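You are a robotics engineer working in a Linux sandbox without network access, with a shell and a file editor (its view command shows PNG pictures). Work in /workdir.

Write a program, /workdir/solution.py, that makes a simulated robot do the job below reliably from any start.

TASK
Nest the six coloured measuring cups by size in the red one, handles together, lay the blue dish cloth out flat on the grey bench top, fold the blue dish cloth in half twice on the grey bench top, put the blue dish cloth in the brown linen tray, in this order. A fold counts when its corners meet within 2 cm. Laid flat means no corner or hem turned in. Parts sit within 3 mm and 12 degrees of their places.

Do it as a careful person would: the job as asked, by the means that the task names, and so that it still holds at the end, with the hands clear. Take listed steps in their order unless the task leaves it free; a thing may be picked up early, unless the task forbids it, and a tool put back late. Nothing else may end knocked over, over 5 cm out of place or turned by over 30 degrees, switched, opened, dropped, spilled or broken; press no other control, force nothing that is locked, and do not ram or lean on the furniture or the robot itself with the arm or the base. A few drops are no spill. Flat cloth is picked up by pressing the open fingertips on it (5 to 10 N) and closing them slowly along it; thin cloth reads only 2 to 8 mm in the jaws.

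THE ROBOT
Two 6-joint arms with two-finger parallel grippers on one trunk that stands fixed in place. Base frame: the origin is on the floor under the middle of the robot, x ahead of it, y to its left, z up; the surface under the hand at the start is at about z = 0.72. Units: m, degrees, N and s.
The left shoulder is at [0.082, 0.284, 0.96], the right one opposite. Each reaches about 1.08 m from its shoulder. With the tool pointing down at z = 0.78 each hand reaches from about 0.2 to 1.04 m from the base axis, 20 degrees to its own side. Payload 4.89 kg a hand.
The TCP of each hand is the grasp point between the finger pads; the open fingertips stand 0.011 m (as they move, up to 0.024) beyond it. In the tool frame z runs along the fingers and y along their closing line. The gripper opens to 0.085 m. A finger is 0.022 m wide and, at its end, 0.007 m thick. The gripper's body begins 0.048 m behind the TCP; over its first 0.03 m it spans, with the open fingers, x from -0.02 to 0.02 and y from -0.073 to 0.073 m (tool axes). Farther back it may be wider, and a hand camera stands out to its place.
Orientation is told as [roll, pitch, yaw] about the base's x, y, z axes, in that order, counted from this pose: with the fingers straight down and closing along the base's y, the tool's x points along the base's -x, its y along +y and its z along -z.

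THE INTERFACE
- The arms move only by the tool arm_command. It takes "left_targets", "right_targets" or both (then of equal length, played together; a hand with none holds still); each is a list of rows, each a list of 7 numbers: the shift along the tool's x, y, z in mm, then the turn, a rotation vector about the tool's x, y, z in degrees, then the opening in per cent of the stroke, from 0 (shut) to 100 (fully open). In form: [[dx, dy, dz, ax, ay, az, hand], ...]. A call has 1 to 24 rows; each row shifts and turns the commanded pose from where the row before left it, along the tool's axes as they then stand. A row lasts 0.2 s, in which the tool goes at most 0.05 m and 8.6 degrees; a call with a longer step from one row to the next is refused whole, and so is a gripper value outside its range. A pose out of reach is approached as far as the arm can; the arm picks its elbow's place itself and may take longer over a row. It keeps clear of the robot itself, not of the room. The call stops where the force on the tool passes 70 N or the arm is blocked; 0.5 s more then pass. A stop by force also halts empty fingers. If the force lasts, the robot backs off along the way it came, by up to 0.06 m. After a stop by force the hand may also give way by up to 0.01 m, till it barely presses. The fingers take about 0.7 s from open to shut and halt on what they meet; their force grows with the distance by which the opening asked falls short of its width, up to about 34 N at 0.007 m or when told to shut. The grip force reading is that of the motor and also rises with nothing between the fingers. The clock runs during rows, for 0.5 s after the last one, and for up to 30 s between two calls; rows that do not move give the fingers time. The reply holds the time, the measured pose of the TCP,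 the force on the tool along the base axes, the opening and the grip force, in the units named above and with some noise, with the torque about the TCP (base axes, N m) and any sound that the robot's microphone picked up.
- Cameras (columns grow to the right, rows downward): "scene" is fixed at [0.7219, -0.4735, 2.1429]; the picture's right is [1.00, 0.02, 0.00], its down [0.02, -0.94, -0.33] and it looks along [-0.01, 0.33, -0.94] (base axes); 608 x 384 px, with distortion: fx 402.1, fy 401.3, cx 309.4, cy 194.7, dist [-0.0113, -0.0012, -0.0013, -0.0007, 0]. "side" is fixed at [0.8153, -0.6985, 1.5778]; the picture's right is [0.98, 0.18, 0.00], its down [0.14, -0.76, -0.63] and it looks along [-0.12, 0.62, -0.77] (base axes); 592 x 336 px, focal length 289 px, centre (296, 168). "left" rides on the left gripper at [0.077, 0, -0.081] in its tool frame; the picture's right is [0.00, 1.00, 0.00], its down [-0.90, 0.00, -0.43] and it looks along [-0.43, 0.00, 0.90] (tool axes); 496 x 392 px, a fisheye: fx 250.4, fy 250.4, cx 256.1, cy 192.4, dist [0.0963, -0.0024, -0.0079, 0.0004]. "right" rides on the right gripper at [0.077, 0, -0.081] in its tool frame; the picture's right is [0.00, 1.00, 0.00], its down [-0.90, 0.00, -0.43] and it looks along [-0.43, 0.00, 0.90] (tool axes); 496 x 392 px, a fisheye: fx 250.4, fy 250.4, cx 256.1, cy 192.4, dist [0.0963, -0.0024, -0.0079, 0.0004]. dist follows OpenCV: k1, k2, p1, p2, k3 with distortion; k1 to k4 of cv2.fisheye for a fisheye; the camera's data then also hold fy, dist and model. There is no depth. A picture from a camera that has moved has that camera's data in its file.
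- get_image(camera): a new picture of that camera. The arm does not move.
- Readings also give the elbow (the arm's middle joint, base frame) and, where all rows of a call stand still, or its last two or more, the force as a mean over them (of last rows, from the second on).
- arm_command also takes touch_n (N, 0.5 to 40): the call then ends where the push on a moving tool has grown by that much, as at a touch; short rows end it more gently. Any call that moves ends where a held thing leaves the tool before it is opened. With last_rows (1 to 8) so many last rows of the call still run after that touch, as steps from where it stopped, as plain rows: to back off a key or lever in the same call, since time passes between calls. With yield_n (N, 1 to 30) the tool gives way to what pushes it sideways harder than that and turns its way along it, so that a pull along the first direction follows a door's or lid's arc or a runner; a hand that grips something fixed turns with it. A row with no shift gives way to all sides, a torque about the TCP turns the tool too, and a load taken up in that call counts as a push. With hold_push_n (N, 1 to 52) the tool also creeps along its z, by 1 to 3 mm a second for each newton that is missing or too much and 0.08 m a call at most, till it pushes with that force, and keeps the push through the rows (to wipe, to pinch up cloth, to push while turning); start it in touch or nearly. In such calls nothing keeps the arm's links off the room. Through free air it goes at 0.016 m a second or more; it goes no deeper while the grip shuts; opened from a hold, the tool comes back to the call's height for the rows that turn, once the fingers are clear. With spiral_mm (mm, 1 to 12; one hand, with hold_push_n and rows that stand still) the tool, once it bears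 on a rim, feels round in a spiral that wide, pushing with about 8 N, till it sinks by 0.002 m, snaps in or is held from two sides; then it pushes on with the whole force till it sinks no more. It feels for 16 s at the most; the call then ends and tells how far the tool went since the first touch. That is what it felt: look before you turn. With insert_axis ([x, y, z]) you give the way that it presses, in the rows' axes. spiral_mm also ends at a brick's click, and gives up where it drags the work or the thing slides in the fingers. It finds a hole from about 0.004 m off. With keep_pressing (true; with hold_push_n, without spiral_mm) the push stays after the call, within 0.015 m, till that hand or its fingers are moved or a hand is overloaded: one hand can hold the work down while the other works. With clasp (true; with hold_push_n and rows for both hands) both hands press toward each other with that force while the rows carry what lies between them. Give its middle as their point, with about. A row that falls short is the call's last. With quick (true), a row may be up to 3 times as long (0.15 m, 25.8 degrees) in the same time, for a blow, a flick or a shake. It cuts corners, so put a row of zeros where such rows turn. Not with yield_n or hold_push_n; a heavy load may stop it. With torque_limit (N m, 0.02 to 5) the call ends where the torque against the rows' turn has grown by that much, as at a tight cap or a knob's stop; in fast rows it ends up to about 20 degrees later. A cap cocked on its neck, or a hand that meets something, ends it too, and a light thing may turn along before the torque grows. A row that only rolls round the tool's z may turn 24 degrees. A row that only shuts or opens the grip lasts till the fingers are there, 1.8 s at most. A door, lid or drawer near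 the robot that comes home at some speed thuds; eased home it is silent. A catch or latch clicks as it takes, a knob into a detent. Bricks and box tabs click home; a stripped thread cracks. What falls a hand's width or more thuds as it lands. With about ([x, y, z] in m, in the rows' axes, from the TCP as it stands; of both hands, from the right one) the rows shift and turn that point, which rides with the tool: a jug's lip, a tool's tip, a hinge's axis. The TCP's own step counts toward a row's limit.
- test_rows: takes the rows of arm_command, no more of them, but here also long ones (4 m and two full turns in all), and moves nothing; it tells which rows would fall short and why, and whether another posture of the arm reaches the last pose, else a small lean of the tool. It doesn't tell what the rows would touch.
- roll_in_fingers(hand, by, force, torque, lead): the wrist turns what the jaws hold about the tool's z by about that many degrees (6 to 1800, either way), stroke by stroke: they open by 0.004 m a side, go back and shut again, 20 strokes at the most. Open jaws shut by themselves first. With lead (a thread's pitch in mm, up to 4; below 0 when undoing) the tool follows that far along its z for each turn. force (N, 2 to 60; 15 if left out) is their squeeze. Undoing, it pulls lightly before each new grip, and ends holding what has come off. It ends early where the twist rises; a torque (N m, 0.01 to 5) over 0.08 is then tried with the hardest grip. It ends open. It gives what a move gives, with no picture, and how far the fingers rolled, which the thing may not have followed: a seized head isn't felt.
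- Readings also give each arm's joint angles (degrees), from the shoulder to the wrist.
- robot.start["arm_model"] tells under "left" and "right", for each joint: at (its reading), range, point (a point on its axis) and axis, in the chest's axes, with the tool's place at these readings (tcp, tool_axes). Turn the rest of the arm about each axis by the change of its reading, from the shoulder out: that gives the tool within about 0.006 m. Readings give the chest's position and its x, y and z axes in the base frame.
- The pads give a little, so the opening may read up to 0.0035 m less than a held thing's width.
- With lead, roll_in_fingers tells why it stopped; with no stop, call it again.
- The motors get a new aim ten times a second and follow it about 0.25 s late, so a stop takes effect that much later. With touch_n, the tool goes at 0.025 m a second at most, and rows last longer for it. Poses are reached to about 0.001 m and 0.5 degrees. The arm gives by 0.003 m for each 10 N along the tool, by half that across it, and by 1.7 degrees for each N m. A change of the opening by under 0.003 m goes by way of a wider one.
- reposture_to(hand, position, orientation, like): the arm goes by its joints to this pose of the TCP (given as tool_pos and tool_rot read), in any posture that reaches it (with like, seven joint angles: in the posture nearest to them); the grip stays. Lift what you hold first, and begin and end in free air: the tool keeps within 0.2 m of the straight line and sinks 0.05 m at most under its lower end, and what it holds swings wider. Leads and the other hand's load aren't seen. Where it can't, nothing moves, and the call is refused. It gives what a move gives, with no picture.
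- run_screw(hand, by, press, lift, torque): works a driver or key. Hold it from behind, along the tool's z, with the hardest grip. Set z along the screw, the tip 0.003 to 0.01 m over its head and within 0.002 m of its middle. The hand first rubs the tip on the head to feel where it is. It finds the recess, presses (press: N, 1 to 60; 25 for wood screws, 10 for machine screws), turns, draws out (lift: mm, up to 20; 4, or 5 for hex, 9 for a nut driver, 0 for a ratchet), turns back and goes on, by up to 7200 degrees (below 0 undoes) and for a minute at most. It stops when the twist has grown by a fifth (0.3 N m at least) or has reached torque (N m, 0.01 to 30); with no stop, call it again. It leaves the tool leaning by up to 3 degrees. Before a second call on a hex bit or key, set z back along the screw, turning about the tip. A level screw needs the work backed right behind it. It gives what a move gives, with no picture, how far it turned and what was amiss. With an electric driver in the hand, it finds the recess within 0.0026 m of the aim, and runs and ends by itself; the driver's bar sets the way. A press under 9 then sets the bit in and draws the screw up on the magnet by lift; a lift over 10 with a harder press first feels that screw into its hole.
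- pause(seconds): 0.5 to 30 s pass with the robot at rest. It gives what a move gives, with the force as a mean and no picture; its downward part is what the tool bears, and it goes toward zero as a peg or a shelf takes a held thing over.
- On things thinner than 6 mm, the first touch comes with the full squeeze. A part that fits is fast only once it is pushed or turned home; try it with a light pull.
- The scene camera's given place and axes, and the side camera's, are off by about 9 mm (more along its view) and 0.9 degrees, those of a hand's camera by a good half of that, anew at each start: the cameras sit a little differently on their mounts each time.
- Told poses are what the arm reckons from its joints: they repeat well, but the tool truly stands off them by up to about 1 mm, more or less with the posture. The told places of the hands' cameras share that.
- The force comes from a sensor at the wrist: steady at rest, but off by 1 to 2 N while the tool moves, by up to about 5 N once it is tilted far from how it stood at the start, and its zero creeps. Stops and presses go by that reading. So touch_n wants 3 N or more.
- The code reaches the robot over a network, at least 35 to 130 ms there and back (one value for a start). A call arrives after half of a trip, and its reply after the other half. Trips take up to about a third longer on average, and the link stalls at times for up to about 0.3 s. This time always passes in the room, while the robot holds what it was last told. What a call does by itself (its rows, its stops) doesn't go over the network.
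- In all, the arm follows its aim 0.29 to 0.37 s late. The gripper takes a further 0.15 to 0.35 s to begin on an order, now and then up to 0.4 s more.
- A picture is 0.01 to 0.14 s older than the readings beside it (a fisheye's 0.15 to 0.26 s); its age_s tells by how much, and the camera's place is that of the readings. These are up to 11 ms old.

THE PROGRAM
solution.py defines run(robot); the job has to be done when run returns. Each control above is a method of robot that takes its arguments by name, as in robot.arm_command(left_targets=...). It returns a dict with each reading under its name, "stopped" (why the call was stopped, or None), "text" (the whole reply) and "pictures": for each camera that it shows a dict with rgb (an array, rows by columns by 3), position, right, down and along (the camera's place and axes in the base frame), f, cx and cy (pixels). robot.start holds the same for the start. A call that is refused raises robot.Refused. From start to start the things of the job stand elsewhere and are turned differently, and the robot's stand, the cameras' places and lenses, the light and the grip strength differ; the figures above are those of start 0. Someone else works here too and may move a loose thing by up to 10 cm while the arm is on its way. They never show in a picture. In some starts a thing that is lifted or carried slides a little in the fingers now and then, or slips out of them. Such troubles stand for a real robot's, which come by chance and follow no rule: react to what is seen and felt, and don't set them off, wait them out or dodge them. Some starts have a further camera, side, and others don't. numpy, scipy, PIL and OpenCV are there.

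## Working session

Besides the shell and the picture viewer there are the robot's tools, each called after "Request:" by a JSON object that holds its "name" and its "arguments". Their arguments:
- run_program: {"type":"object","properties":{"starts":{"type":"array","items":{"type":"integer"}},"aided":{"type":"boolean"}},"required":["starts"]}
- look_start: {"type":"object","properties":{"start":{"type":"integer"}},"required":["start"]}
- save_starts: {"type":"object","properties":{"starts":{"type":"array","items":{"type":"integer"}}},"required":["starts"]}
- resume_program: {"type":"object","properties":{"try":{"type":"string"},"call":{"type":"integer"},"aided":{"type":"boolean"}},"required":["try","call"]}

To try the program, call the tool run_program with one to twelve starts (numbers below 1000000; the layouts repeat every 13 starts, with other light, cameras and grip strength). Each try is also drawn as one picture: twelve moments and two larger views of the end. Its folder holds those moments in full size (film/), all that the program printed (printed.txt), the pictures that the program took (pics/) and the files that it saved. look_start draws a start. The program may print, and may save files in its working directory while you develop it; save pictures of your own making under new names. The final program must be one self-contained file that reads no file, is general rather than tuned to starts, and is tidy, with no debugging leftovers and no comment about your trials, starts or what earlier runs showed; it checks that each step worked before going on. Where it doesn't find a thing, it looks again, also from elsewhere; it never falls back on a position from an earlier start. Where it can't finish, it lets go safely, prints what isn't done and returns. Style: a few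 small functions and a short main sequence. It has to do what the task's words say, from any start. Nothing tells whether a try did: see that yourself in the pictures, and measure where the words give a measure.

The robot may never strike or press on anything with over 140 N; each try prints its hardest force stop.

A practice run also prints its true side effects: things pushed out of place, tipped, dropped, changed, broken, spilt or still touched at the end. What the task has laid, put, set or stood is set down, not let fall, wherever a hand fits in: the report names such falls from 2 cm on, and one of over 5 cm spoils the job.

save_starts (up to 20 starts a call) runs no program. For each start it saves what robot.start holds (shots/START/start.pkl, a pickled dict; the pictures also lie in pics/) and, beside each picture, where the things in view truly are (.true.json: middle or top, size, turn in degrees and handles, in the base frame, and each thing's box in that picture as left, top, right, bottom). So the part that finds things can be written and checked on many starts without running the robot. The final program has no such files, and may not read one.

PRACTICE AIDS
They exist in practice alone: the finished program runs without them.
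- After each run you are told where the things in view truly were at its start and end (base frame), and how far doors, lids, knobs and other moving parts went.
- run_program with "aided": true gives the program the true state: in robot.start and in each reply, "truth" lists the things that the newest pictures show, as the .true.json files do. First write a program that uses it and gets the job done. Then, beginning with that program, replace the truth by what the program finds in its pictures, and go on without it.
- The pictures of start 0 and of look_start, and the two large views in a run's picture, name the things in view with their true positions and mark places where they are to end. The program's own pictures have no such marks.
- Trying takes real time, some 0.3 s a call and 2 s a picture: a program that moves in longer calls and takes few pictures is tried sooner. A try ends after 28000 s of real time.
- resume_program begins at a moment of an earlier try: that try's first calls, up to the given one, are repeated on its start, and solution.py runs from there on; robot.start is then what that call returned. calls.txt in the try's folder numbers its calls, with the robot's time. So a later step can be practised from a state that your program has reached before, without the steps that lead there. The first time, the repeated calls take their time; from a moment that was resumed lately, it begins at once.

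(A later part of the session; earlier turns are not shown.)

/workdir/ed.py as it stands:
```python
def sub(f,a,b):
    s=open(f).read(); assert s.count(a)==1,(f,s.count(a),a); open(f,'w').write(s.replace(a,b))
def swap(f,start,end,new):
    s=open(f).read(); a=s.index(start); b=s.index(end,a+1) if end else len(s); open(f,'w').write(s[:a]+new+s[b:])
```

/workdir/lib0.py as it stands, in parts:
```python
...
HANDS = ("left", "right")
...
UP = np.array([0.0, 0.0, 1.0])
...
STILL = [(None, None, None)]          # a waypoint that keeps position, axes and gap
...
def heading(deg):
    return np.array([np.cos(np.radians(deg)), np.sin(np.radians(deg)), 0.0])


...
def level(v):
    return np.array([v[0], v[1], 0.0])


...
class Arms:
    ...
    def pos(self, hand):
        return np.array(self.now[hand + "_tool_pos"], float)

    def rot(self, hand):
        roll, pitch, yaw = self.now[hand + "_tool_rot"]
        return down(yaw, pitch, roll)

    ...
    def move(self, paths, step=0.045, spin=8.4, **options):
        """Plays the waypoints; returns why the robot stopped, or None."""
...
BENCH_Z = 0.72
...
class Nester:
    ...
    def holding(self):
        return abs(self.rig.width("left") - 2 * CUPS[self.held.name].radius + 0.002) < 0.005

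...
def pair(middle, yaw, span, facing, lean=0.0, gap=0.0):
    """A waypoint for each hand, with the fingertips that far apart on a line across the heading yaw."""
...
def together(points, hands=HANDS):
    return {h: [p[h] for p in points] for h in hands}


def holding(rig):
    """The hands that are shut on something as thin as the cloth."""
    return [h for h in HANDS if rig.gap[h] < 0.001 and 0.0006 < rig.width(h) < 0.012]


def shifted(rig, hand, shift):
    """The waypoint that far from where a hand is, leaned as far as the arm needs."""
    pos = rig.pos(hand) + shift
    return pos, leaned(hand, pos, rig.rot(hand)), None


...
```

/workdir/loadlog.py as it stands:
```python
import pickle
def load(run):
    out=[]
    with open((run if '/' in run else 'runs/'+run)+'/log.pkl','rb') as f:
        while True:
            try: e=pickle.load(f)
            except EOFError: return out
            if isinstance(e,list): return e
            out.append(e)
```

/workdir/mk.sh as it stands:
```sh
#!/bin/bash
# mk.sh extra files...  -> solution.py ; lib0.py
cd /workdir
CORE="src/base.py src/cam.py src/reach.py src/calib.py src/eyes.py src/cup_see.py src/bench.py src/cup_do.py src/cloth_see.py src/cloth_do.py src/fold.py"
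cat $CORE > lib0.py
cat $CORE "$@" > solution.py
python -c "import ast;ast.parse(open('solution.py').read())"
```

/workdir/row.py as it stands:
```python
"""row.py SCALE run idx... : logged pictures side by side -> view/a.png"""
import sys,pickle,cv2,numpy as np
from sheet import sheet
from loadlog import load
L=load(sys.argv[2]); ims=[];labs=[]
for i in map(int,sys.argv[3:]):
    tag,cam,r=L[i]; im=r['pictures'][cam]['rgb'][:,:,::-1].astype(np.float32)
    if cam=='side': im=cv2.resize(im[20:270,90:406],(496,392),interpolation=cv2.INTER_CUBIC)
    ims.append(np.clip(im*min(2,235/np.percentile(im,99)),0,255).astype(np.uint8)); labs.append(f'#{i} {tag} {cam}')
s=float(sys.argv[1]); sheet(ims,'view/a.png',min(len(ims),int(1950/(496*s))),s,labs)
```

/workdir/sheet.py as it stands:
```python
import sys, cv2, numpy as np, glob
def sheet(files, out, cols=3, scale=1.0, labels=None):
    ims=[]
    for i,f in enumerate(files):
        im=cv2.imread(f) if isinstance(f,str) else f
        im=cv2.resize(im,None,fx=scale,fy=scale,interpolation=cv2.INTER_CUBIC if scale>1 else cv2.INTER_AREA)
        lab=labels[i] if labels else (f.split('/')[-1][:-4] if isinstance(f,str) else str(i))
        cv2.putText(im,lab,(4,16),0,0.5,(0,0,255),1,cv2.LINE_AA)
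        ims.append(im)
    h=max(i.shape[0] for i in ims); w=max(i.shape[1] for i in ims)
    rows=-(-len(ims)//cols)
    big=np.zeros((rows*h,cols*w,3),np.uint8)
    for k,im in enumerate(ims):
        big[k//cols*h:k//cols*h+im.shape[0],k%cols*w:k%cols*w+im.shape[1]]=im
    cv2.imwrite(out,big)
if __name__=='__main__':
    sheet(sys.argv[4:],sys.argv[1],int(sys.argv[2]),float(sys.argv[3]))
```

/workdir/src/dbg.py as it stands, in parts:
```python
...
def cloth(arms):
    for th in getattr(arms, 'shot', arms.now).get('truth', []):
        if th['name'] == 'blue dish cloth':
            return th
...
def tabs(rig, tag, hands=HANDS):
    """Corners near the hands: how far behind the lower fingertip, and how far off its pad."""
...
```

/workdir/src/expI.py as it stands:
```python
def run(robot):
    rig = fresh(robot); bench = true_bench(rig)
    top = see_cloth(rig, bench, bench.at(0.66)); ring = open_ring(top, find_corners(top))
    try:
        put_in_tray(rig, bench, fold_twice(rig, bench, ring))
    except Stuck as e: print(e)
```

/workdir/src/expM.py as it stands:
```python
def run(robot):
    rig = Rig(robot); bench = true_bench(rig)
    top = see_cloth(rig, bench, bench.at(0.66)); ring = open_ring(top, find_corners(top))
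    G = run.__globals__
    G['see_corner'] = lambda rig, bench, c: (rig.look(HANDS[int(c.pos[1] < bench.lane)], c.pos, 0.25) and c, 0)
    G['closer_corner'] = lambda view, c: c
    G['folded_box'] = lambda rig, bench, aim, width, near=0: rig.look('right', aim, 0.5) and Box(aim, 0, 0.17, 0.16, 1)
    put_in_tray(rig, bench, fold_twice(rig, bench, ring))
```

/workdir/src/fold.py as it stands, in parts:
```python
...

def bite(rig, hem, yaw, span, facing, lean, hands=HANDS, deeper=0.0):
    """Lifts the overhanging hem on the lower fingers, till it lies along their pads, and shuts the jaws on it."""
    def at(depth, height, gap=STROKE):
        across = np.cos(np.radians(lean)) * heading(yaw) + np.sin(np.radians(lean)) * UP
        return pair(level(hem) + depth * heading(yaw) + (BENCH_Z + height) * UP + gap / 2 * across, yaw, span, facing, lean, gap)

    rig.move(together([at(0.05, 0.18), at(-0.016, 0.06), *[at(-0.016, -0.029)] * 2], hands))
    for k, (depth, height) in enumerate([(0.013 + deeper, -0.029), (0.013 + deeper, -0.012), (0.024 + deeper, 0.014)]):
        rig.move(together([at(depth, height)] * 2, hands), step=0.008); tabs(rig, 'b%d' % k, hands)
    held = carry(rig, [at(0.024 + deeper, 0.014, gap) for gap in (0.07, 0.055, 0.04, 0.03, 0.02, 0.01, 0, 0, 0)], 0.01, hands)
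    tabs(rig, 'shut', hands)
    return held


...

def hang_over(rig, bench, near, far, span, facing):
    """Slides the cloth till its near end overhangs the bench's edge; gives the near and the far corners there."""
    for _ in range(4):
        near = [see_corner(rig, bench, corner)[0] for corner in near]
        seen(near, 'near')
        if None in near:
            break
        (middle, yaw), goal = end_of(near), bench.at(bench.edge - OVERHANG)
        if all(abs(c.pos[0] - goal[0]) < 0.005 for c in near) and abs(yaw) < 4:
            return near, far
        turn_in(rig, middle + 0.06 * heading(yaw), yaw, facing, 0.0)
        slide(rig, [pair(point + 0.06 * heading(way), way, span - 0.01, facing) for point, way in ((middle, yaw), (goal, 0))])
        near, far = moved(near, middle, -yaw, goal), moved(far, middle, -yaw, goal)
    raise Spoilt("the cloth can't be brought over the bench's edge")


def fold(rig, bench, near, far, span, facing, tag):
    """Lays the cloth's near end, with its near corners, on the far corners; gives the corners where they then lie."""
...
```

```bash
cd /workdir && cat runs/042_start8/out.txt runs/042_start8/printed.txt | grep -v "^SEE\|^BOX" | cut -c1-150
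```

```text
FLAT [328, 327, 333, 330] 0.733 err [[-5, -5], [1, 3], [4, -2], [-1, -1]]
CN #4 near [0.512 0.1  ] yaw -1.3 fit 0.99 err [[-1, -2]] [ 0.519 -0.236] yaw 4.3 fit 0.99 err [[-2, -5]]
CN #6 near [0.419 0.125] yaw -0.7 fit 0.99 err [[-2, -2]] [ 0.418 -0.207] yaw 1.6 fit 0.99 err [[-1, -4]]
TAB #7 b0    L1 s  26 off   3 side  21 z  -6 | L4 s  33 off   4 side  16 z   2 | [85.3, 84.8]
TAB #8 b1    L1 s  22 off   1 side  21 z   8 | L4 s  29 off   8 side  15 z  17 | [85.3, 84.8]
TAB #9 b2    L1 s  23 off   4 side  14 z  37 | L4 s  23 off   6 side  12 z  36 | [85.3, 84.8]
TAB #10 shut  L1 s  22 off   1 side  15 z  33 | L4 s  25 off   1 side   9 z  36 | [2.0, 1.6]
PH #11 bit1   -318    0  26 | -319   16  35 | 321 [2.0, 1.6] 0.756 169.1
CN #13 far [0.747 0.116] yaw -0.9 fit 0.96 err [[3, -2]] [ 0.742 -0.205] yaw 0.2 fit 0.98 err [[1, 5]]
PH #14 laid1   -10   -2  22 |   -7   11  32 | 34 [1.6, 1.6] 0.753 179.1
CN #16 laid [0.743 0.122] yaw -1.4 fit 1.00 err [[-3, 0], [-3, 4]] [ 0.742 -0.209] yaw 0.9 fit 0.99 err [[0, 4], [0, 0]]
PH #16 fold1     0    4   3 |    0    4   2 | 5 [39.6, 39.6] 0.731 191.2
CN #18 near [ 0.42  -0.123] yaw 1.6 fit 0.98 err [[-2, 0], [-4, -2]]
TAB #19 b0    L3 s  24 off   1 side  13 z  -9 | L4 s  26 off   4 side  11 z  -5 | [85.3, 85.3]
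TAB #20 b1    L3 s  25 off   1 side  13 z   9 | L4 s  27 off   2 side  13 z  11 | [85.3, 85.3]
TAB #21 b2    L3 s  25 off   2 side  11 z  36 | L4 s  23 off   4 side  10 z  35 | [85.3, 85.3]
TAB #22 shut  L3 s  19 off   1 side  13 z  29 | L4 s   6 off  31 side   7 z  35 | [2.7, 2.0]
PH #23 bit2    152   -1   4 |  149   -2   1 | -165   -3  29 | -136    7  35 | 318 [2.7, 2.0] 0.755 226.1
CN #24 far [ 0.748 -0.117] yaw -0.1 fit 0.97 err [[2, 2], [5, 3]]
PH #25 laid2    23  -32   3 |   20  -34   1 |   10  -28  26 |  -52   94   3 | 147 [2.7, 2.0] 0.747 235.9
CN #26 laid [ 0.744 -0.116] yaw -0.6 fit 0.79 err [[7, 0], [-2, 4], [1, 4]]
PH #26 fold2    22  -33   2 |   19  -33   1 |   13  -29   4 |  -54   94   3 | 148 [40.0, 40.0] 0.74 244.4
PH #28 staged   23  -32   2 |   20  -32   1 |   13  -29   4 |  -55   94   3 | 148 [40.0, 84.8] 0.737 260.9
TAB #29 b0    [85.3]
TAB #30 b1    [85.3]
TAB #31 b2    [84.8]
TAB #32 shut  L4 s -36 off  29 side  37 z   3 | [7.2]
PH #33 taken    21  -33   2 |   19  -33   1 |   12  -30   4 |  -51   95   3 | 147 [40.0, 7.2] 0.758 275.7
PH #34 tow      26  -27   3 |   24  -28   1 |   20  -27   4 |  -71   82   3 | 145 [40.0, 7.2] 0.756 281.4
PH #35 tow      29  -26   3 |   26  -27   1 |   18  -28   4 |  -73   80   3 | 147 [40.0, 6.8] 0.756 286.4
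PH #36 tow      21  -31   2 |   20  -31   1 |    6  -31   4 |  -47   93  37 | 146 [40.0, 6.4] 0.816 290.5
PH #37 tow      23  -30  21 |   24  -30  19 |   12  -33  13 |  -58   93   9 | 148 [40.0, 6.4] 0.78 295.2
PH #38 tow      25  -31   9 |   29  -30   6 |   10  -31  10 |  -64   91   8 | 152 [40.0, 6.8] 0.761 297.2
PH #39 tray     25  -31   9 |   28  -30   6 |   12  -31  10 |  -65   92   8 | 153 [40.0, 40.0] 0.747 304.5
INTRAY [-0.0009, 0.0015, -0.004] 3.088
```

```bash
cd /workdir && python row.py 0.97 runs/042_start8 19 20 21 22 23 24 9 10
```

```text
(no output)
```

View /workdir/view/a.png

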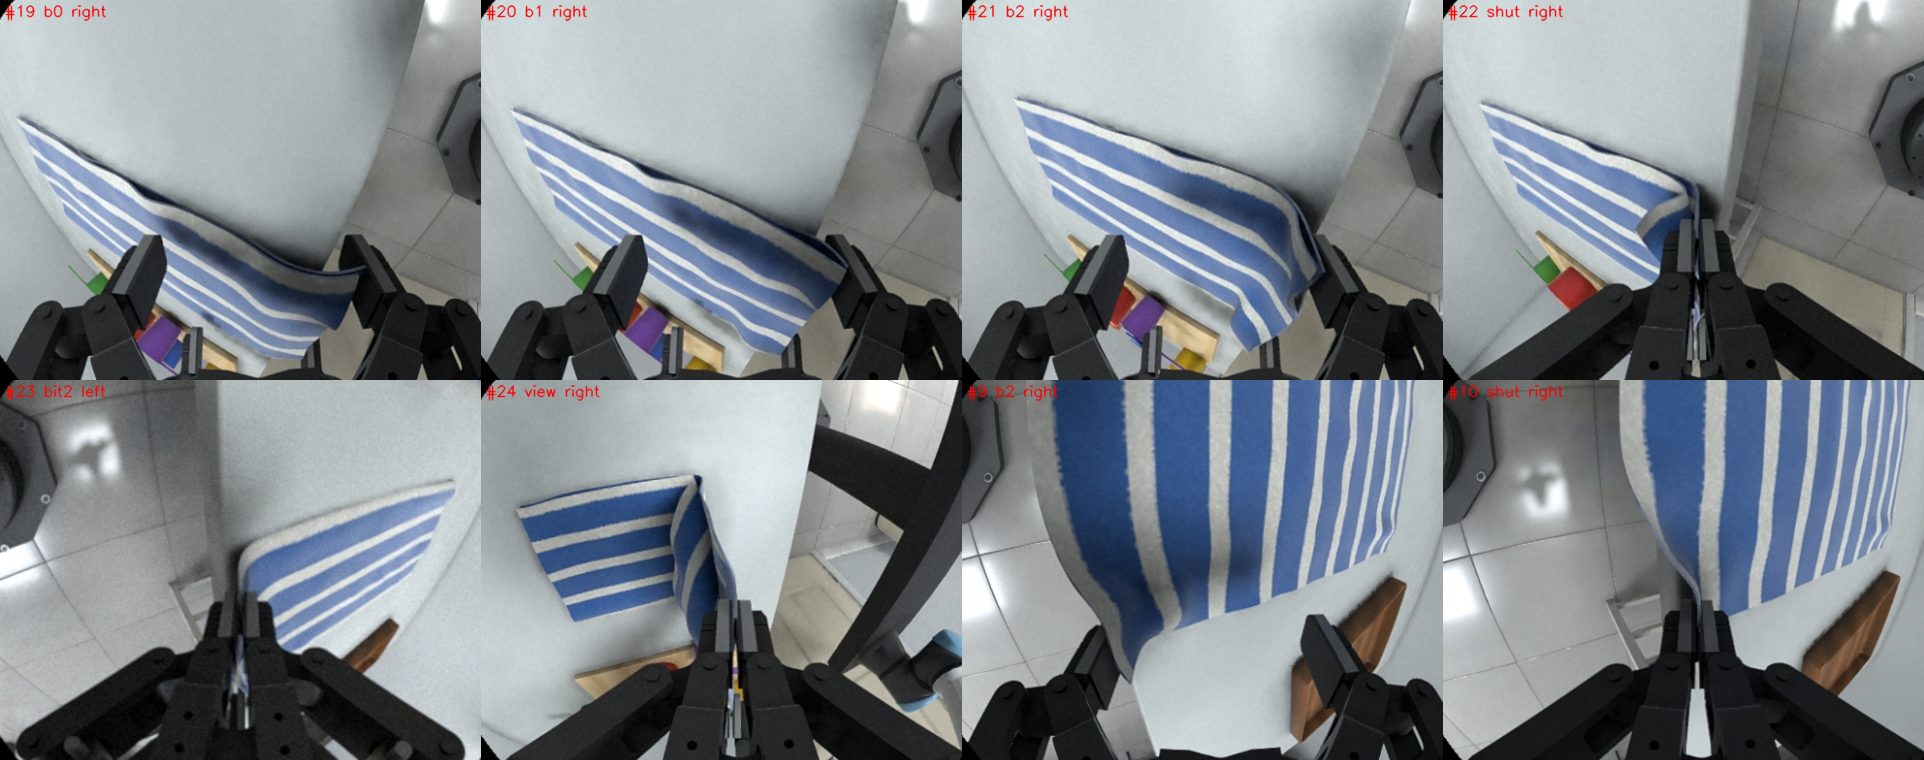

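```bash
cd /workdir
python - <<'E'
from ed import *
swap('src/fold.py','def bite(','def hang_over','''def jaws_first(path):
    """The same waypoints, a row each, with the openings asked one row earlier: the fingers follow later than the arm."""
    return [(*now[:2], coming[2]) for now, coming in zip(path[:1] + path, path + path[-1:])] + STILL * 2


def bite(rig, hem, yaw, span, facing, lean, hands=HANDS, deeper=0.0):
    """Lifts the overhanging hem on the lower fingers, so that it lies along their pads, and shuts the jaws on it."""
    def at(depth, height, gap=0.08):
        across = np.cos(np.radians(lean)) * heading(yaw) + np.sin(np.radians(lean)) * UP
        return pair(level(hem) + depth * heading(yaw) + (BENCH_Z + height) * UP + gap / 2 * across, yaw, span, facing, lean, gap)

    rig.move(together([at(0.05, 0.18), at(-0.016, 0.06), *[at(-0.016, -0.029)] * 2], hands))
    rig.move(together([at(0.012 + deeper, -0.029)], hands), step=0.008)
    path = [at(deeper + np.interp(gap, [0.028, 0.06], [0.024, 0.012]), np.interp(gap, [0.028, 0.08], [0.014, -0.029]), gap)
            for gap in np.linspace(0.08, 0, 21)]
    rig.move({h: jaws_first(points) for h, points in together(path, hands).items()})
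    tabs(rig, 'shut', hands)
    return holding(rig) == list(hands)


def slip_out(rig, back):
    """Opens the leaning hands with their lower fingers kept in place, and draws them out from under the cloth."""
    paths = {}
    for h in holding(rig):
        across = rig.rot(h)[:, 1] * np.sign(rig.rot(h)[2, 1])
        paths[h] = jaws_first([(rig.pos(h) + gap / 2 * across, None, gap) for gap in np.linspace(0.005, 0.04, 8)])
        paths[h] += [shifted(rig, h, 0.02 * across + shift) for shift in (back, 1.2 * back + 0.09 * UP)]
    rig.move(paths, step=0.012)


''')
E
./mk.sh src/dbg.py src/expM.py; python mock.py 6 flat 2>&1 | tail -3; ./mk.sh src/dbg.py src/expI.py
```

```text
calls 47 time 154
```

Request:
{"name": "resume_program", "arguments": {"try": "008_start8", "call": 42, "aided": true}}

```text
start 8: the program ran to its end; ended at 289 s after 74 calls; force stops 0; side effects: striped cloth is still touched; picture: runs/043_start8/film.png
truly, at the start (base frame, m): orange nesting cup middle [0.727, 0.342, 0.76], turned -90.0 degrees; yellow nesting cup middle [0.509, 0.376, 0.76], turned -108.0 degrees; green nesting cup middle [0.874, 0.315, 0.748], turned -17.0 degrees; blue nesting cup middle [0.623, 0.336, 0.76], turned -90.0 degrees; purple nesting cup middle [0.552, 0.186, 0.76], turned 148.0 degrees; blue dish cloth middle [0.712, -0.09, 0.744], its own corners [[0.659, -0.12, 0.721], [0.708, -0.211, 0.721], [0.734, -0.145, 0.721], [0.715, 0.06, 0.721]], 23% lying open; grey bench top top [0.789, -0.04, 0.72], turned -90.0 degrees; linen tray top [0.728, -0.39, 0.725], turned -75.0 degrees; drying board middle [0.644, 0.295, 0.726], turned -90.0 degrees; red nesting cup middle [0.675, 0.245, 0.76], turned 90.0 degrees; brown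 linen tray middle [0.728, -0.39, 0.735], turned -75.0 degrees
truly, at the end (base frame, m): orange nesting cup middle [0.727, 0.342, 0.76], turned -90.0 degrees; yellow nesting cup middle [0.509, 0.376, 0.76], turned -108.0 degrees; green nesting cup middle [0.874, 0.315, 0.748], turned -17.0 degrees; blue nesting cup middle [0.623, 0.336, 0.76], turned -90.0 degrees; purple nesting cup middle [0.552, 0.186, 0.76], turned 148.0 degrees; blue dish cloth middle [0.495, 0.021, 0.728], its own corners [[0.572, -0.059, 0.726], [0.575, -0.058, 0.725], [0.574, -0.059, 0.723], [0.572, -0.058, 0.721]], 25% lying open; grey bench top top [0.789, -0.04, 0.72], turned -90.0 degrees; linen tray top [0.728, -0.39, 0.725], turned -75.0 degrees; red nesting cup middle [0.675, 0.245, 0.76], turned 90.0 degrees; drying board middle [0.644, 0.295, 0.726], turned -90.0 degrees
truly, parts that move: door lever turns from 0 (shut) to 40 (open) degrees: -0 at the start, -0 to -0 on the way, -0 at the end
the folded cloth isn't in the hand
```

```bash
cd /workdir && cat runs/043_start8/out.txt runs/043_start8/printed.txt | grep -v "^SEE\|^BOX\| tow " | cut -c1-150
```

```text
FLAT [328, 327, 333, 330] 0.733 err [[-5, -5], [1, 3], [4, -1], [-1, -1]]
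CN #4 near [0.512 0.1  ] yaw -1.3 fit 0.99 err [[-1, -2]] [ 0.519 -0.236] yaw 4.4 fit 0.99 err [[-2, -5]]
CN #6 near [0.418 0.126] yaw -0.6 fit 0.99 err [[-2, -1]] [ 0.417 -0.206] yaw 1.3 fit 0.99 err [[-1, -4]]
TAB #7 shut  L1 s  26 off   1 side  12 z  37 | L4 s  28 off   1 side   9 z  39 | [2.0, 2.0]
PH #8 bit1   -319   -2  30 | -319   17  38 | 321 [2.0, 2.0] 0.759 168.8
CN #10 far [0.746 0.116] yaw -0.8 fit 0.96 err [[3, -2]] [ 0.742 -0.205] yaw 0.1 fit 0.98 err [[1, 5]]
PH #11 laid1    -8   -3  24 |   -6   11  33 | 35 [1.6, 2.0] 0.754 178.7
CN #13 laid [0.744 0.121] yaw -1.7 fit 0.99 err [[-4, 1], [-2, 3]] [ 0.742 -0.209] yaw 0.7 fit 0.98 err [[0, 3], [0, -1]]
PH #13 fold1     2    2   1 |    0    4   2 | 4 [40.4, 40.0] 0.732 191.5
!!SHORT right 207.1 [0.5842, -0.0396, 0.8323] [0.5833, -0.0399, 0.7586] stopped in row 3 (right hand): the held thing left the tool; the commanded pos
CN #15 near [ 0.423 -0.121] yaw 1.2 fit 0.98 err [[0, -1], [-3, -2]]
CN #16 near [ 0.418 -0.12 ] yaw 1.0 fit 0.98 err [[-1, -1], [-5, -2]]
TAB #17 shut  L3 s  24 off   1 side  13 z  34 | L4 s  26 off   2 side  13 z  36 | [2.4, 2.4]
PH #18 bit2    159    0   2 |  158    1   1 | -159    0  34 | -159    0  36 | 320 [2.4, 2.4] 0.756 238.7
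CN #19 far [ 0.744 -0.116] yaw 2.8 fit 0.98 err [[3, 3], [4, 2]]
PH #20 laid2     6   -1   3 |    4    0   1 |   -6    1  29 |   -4    1  30 | 30 [2.4, 2.4] 0.75 248.4
CN #21 laid [ 0.744 -0.118] yaw 1.5 fit 0.95 err [[1, 0], [-1, 0], [0, 1], [2, -1]]
PH #21 fold2     0   -1   3 |   -2    1   1 |   -1    0   6 |    1    0   5 | 5 [40.0, 40.4] 0.735 258.4
PH #23 staged    1    0   3 |   -1    1   1 |    0    0   6 |    2    0   5 | 5 [40.0, 85.3] 0.732 274.8
TAB #24 shut  [14.0]
the folded cloth isn't in the hand
```

```bash
cd /workdir; ls; wc -l src/*.py
```

```text
an.py
closeups.py
corners.py
data.py
ed.py
fl.sh
lay.py
layers.py
lib0.py
loadlog.py
logsheet.py
mk.sh
mock.py
old
ph.sh
pics
row.py
runs
sheet.py
shots
sm.sh
solution.py
src
start0
t10.py
t11.py
t12.py
t13.py
t2.py
t3.py
t4.py
t5.py
t6.py
t7.py
t8.py
t9.py
t_cup.py
tips.pkl
tipset.py
tipshow.py
tiptest.py
tops.py
trays.py
tuck.py
tuck2.py
view
zoom.py
   143 src/base.py
   100 src/bench.py
    65 src/calib.py
    51 src/cam.py
   345 src/cloth_do.py
   177 src/cloth_see.py
   304 src/cup_do.py
   189 src/cup_see.py
   159 src/dbg.py
    31 src/expA.py
    19 src/expB.py
    21 src/expC.py
    17 src/expD.py
    29 src/expE.py
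    30 src/expF.py
    15 src/expG.py
    52 src/expH.py
     6 src/expI.py
     8 src/expM.py
    32 src/exph.py
    41 src/eyes.py
   184 src/fold.py
    65 src/reach.py
  2083 total
```

```bash
cd /workdir; cat src/base.py src/cam.py src/reach.py
```

```text
import functools
import itertools
from collections import namedtuple

import cv2
import numpy as np
from scipy import ndimage
from scipy.spatial.transform import Rotation as Rot

HANDS = ("left", "right")
OUTWARD = {"left": 1.0, "right": -1.0}
DOWN = np.diag([-1.0, 1.0, -1.0])      # tool axes with the fingers straight down
UP = np.array([0.0, 0.0, 1.0])
STROKE = 0.085
STILL = [(None, None, None)]          # a waypoint that keeps position, axes and gap


class Stuck(Exception):
    """A step can't be finished."""


class Spoilt(Stuck):
    """A step with the cloth went wrong, so that it has to be laid out anew."""


def unit(v):
    v = np.asarray(v, float)
    return v / max(np.linalg.norm(v), 1e-12)


def wrap(deg):
    return (deg + 180.0) % 360.0 - 180.0


def turn(axis, deg):
    return Rot.from_rotvec(unit(axis) * np.radians(deg)).as_matrix()


def down(yaw=0.0, pitch=0.0, roll=0.0):
    """Tool axes for an orientation told as the robot tells it."""
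    return Rot.from_euler("xyz", [roll, pitch, yaw], degrees=True).as_matrix() @ DOWN


def tip_reach(gap):
    """How far the fingertips stand beyond the TCP at this opening."""
    sine = 0.651 - (STROKE - gap) / 0.1143
    return 0.011 + 0.05715 * (np.sqrt(1 - sine ** 2) - 0.759)


def solve(misfit, x, soft, prior=None, rounds=4):
    """Robust least squares from x on; a prior is (expected values, weights). Also gives the misfit left."""
    expected, weights = prior or (x, np.full(len(x), 1e-3))
    for _ in range(rounds):
        left = misfit(x)
        slopes = np.stack([(misfit(x + d) - left) / 1e-5 for d in np.eye(len(x)) * 1e-5], axis=1)
        trust = 1 / (1 + (left / soft) ** 2)
        normal = slopes.T @ (slopes * trust[:, None]) + np.diag(weights ** 2)
        x = x - np.linalg.solve(normal, slopes.T @ (trust * left) + weights ** 2 * (x - expected))
    return x, misfit(x)


def heading(deg):
    return np.array([np.cos(np.radians(deg)), np.sin(np.radians(deg)), 0.0])


def bearing(v):
    return np.degrees(np.arctan2(v[1], v[0]))


def level(v):
    return np.array([v[0], v[1], 0.0])


def swing_twist(start, end):
    """The turn between two tool orientations: a tilt of the tool's z (rotation vector), then a roll (degrees)."""
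    relative = start.T @ end
    axis = np.cross(UP, relative[:, 2])
    swing = unit(axis) * np.arctan2(np.linalg.norm(axis), relative[2, 2])
    return swing, bearing((Rot.from_rotvec(-swing).as_matrix() @ relative)[:, 0])


class Arms:
    """Moves of both hands to poses in the base frame."""

    def __init__(self, robot):
        self.robot = robot
        self.now = robot.start
        self.gap = {h: min(self.now[h + "_finger_gap"], STROKE) for h in HANDS}

    def pos(self, hand):
        return np.array(self.now[hand + "_tool_pos"], float)

    def rot(self, hand):
        roll, pitch, yaw = self.now[hand + "_tool_rot"]
        return down(yaw, pitch, roll)

    def force(self, hand):
        return np.array(self.now.get(hand + "_mean force", self.now[hand + "_force"]), float)

    def width(self, hand):
        return self.now[hand + "_finger_gap"]

    def rows(self, paths, step, spin):
        """Rows that take each hand through its (position, axes, gap) waypoints, in step with the other."""
        state = {h: (self.pos(h), self.rot(h), self.gap[h]) for h in paths}
        rows = {h: [] for h in paths}
        for k in range(max(len(path) for path in paths.values())):
            legs, count = {}, 1
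            for h, path in paths.items():
                p0, r0, _ = state[h]
                state[h] = [old if new is None else new for old, new in zip(state[h], (path[k:] + STILL)[0])]
                p1, r1, gap = state[h]
                swing, twist = swing_twist(r0, r1)
                twist += 360 * round((wrist_roll(h, p0, r0) - wrist_roll(h, p1, r1) - twist) / 360)
                legs[h] = (np.subtract(p1, p0), r0, swing, twist, gap)
                count = max(count, int(np.ceil(max(np.linalg.norm(legs[h][0]) / step,
                                                   np.hypot(np.degrees(np.linalg.norm(swing)), twist) / spin))))
            for h, (shift, r0, swing, twist, gap) in legs.items():
                axes = [r0 @ Rot.from_rotvec(swing * t).as_matrix() @ turn(UP, twist * t)
                        for t in np.linspace(0, 1, count + 1)]
                for a, b in zip(axes, axes[1:]):
                    row = [*(a.T @ shift * 1000 / count), *Rot.from_matrix(a.T @ b).as_rotvec(degrees=True),
                           np.clip(gap / STROKE * 100, 0, 100)]
                    rows[h].append([round(float(v), 4) for v in row])
        return rows

    def move(self, paths, step=0.045, spin=8.4, **options):
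        """Plays the waypoints; returns why the robot stopped, or None."""
        rows = self.rows(paths, step, spin)
        for first in range(0, len(next(iter(rows.values()))), 24):
            part = {h: r[first:first + 24] for h, r in rows.items()}
            self.now = self.robot.arm_command(**{h + "_targets": r for h, r in part.items()}, **options)
            self.gap.update({h: r[-1][6] / 100 * STROKE for h, r in part.items()})
            if self.now["stopped"]:
                break
        return self.now["stopped"]

    def go(self, hand, pos=None, rot=None, gap=None, **options):
        return self.move({hand: [(pos, rot, gap)]}, **options)

    def picture(self, camera):
        self.shot = self.robot.get_image(camera=camera)
        return self.shot["pictures"][camera]


class View:
    """One picture with its camera."""

    def __init__(self, picture):
        self.rgb = np.asarray(picture["rgb"])
        self.pos = np.array(picture["position"], float)
        axes = np.array([picture["right"], picture["down"], picture["along"]], float).T
        self.axes = Rot.from_matrix(axes).as_matrix()
        self.focal = np.array([picture["f"], picture.get("fy", picture["f"])], float)
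        self.centre = np.array([picture["cx"], picture["cy"]], float)
        self.dist = np.array(picture.get("dist", np.zeros(5)), float)
        self.fisheye = picture.get("model") == "fisheye"

    def pixels(self, points):
        """Where points of the base frame show in the picture."""
        q = (np.asarray(points, float) - self.pos) @ self.axes
        k = self.dist
        if self.fisheye:
            r = np.maximum(np.hypot(q[..., 0], q[..., 1]), 1e-9)
            t = np.minimum(np.arctan2(r, q[..., 2]), 1.45)
            t2 = t * t
            flat = q[..., :2] * (t * (1 + t2 * (k[0] + t2 * (k[1] + t2 * (k[2] + t2 * k[3])))) / r)[..., None]
        else:
            x, y = (q[..., i] / np.maximum(q[..., 2], 1e-3) for i in (0, 1))
            r2 = np.minimum(x * x + y * y, 2.5)
            gain = 1 + r2 * (k[0] + r2 * (k[1] + r2 * k[4]))
            flat = np.stack([x * gain + 2 * k[2] * x * y + k[3] * (r2 + 2 * x * x),
                             y * gain + k[2] * (r2 + 2 * y * y) + 2 * k[3] * x * y], -1)
        return flat * self.focal + self.centre

    def rays(self, pixels):
        """Directions in the base frame of these pixels."""
        pixels = np.asarray(pixels, float)
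        matrix = np.array([[self.focal[0], 0, self.centre[0]], [0, self.focal[1], self.centre[1]], [0, 0, 1]])
        undo = cv2.fisheye.undistortPoints if self.fisheye else cv2.undistortPoints
        flat = undo(pixels.reshape(-1, 1, 2), matrix, self.dist).reshape(-1, 2)
        q = np.c_[flat, np.ones(len(flat))]
        q /= np.linalg.norm(q, axis=1, keepdims=True)
        return (q @ self.axes.T).reshape(*pixels.shape[:-1], 3)

    def on_plane(self, pixels, z):
        """The points at height z that these pixels show."""
        rays = self.rays(pixels)
        return self.pos + rays * ((z - self.pos[2]) / np.minimum(rays[..., 2:], -1e-3))

    def sample(self, points, image=None):
        """The picture's values at a grid of points; black outside the picture."""
        uv = self.pixels(points).astype(np.float32)
        return cv2.remap(self.rgb if image is None else image, uv[..., 0], uv[..., 1], cv2.INTER_LINEAR)


ARM_BASE = {"left": np.array([0.06, 0.42, 0.96]), "right": np.array([0.06, -0.42, 0.96])}
FULL_STRETCH = 0.805                   # shoulder to first wrist joint, elbow still a little bent
FULL_ROLL = 173.5                      # of the last joint, either way
HAND_BALLS = np.array([[0, 0.03, -0.01, 0.016], [0, -0.03, -0.01, 0.016], [0, 0.042, -0.055, 0.026],   # centre, radius
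                       [0, -0.042, -0.055, 0.026], [0, 0, -0.11, 0.045], [0, 0, -0.175, 0.048],
                       [0, 0, -0.242, 0.07], [0.077, 0, -0.09, 0.032]])


def first_wrist(hand, pos, rot):
    """The first wrist joint seen from the shoulder, and the arm's heading, with the tool at this pose."""
    wrist = np.asarray(pos) - 0.242 * rot[:, 2] - ARM_BASE[hand]
    swing = np.degrees(np.arcsin(min(0.134 / np.hypot(*wrist[:2]), 1.0)))
    ahead = heading(bearing(wrist) + OUTWARD[hand] * swing)
    return wrist - 0.1 * unit(np.cross(rot[:, 2], np.cross(UP, ahead))), ahead


def stretch(hand, pos, rot):
    joint, ahead = first_wrist(hand, pos, rot)
    return np.hypot(joint @ ahead, joint[2])


def wrist_roll(hand, pos, rot):
    """The angle of the arm's last joint with the tool at this pose."""
    link = np.cross(rot[:, 2], np.cross(UP, first_wrist(hand, pos, rot)[1])) @ rot
    return bearing(-link)


def within_roll(hand, pos, rot, side):
    """The nearest orientation that the last joint reaches when it is wound to that side (1 or -1)."""
    beyond = wrap(wrist_roll(hand, pos, rot) - side * (FULL_ROLL - 1))
    return rot @ turn(UP, beyond) if 0 < beyond * side < 90 else rot


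def reaches(hand, pos, rot):
    return stretch(hand, pos, rot) < FULL_STRETCH and abs(wrist_roll(hand, pos, rot)) < FULL_ROLL


def leaned(hand, pos, rot, axis=None, most=60):
    """The orientation nearest to rot, leaned outward (about axis, if given) as far as the arm needs to reach pos."""
    outward = np.cross(unit(level(np.asarray(pos) - ARM_BASE[hand])), UP)
    axis = outward if axis is None else axis * np.sign(axis @ outward)
    for angle in range(0, most + 1, 2):
        tilted = turn(axis, angle) @ rot
        if stretch(hand, pos, tilted) < FULL_STRETCH:
            break
    return tilted


def arm_balls(hand, pos, rot):
    """Balls (centre and radius) that cover the hand, the wrist and the forearm."""
    joint, ahead = first_wrist(hand, pos, rot)
    inline = (joint @ ahead) * ahead + joint[2] * UP
    span = np.linalg.norm(inline)
    along = (0.425 ** 2 - 0.392 ** 2 + span ** 2) / (2 * span)
    rise = unit(np.cross(inline, np.cross(UP, ahead))) * np.sqrt(max(0.425 ** 2 - along ** 2, 0))
    links = np.vstack([joint, np.linspace(inline, inline * along / span + rise, 6)]) + ARM_BASE[hand]
    return np.r_[np.c_[pos + HAND_BALLS[:, :3] @ rot.T, HAND_BALLS[:, 3]], np.c_[links, np.full(7, 0.065)]]


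def room_between(poses):
    """The least distance between the two arms at these tool poses."""
    a, b = (arm_balls(h, *poses[h][:2]) for h in HANDS)
    return np.min(np.linalg.norm(a[:, None, :3] - b[:, :3], axis=2) - a[:, 3:] - b[:, 3])
```

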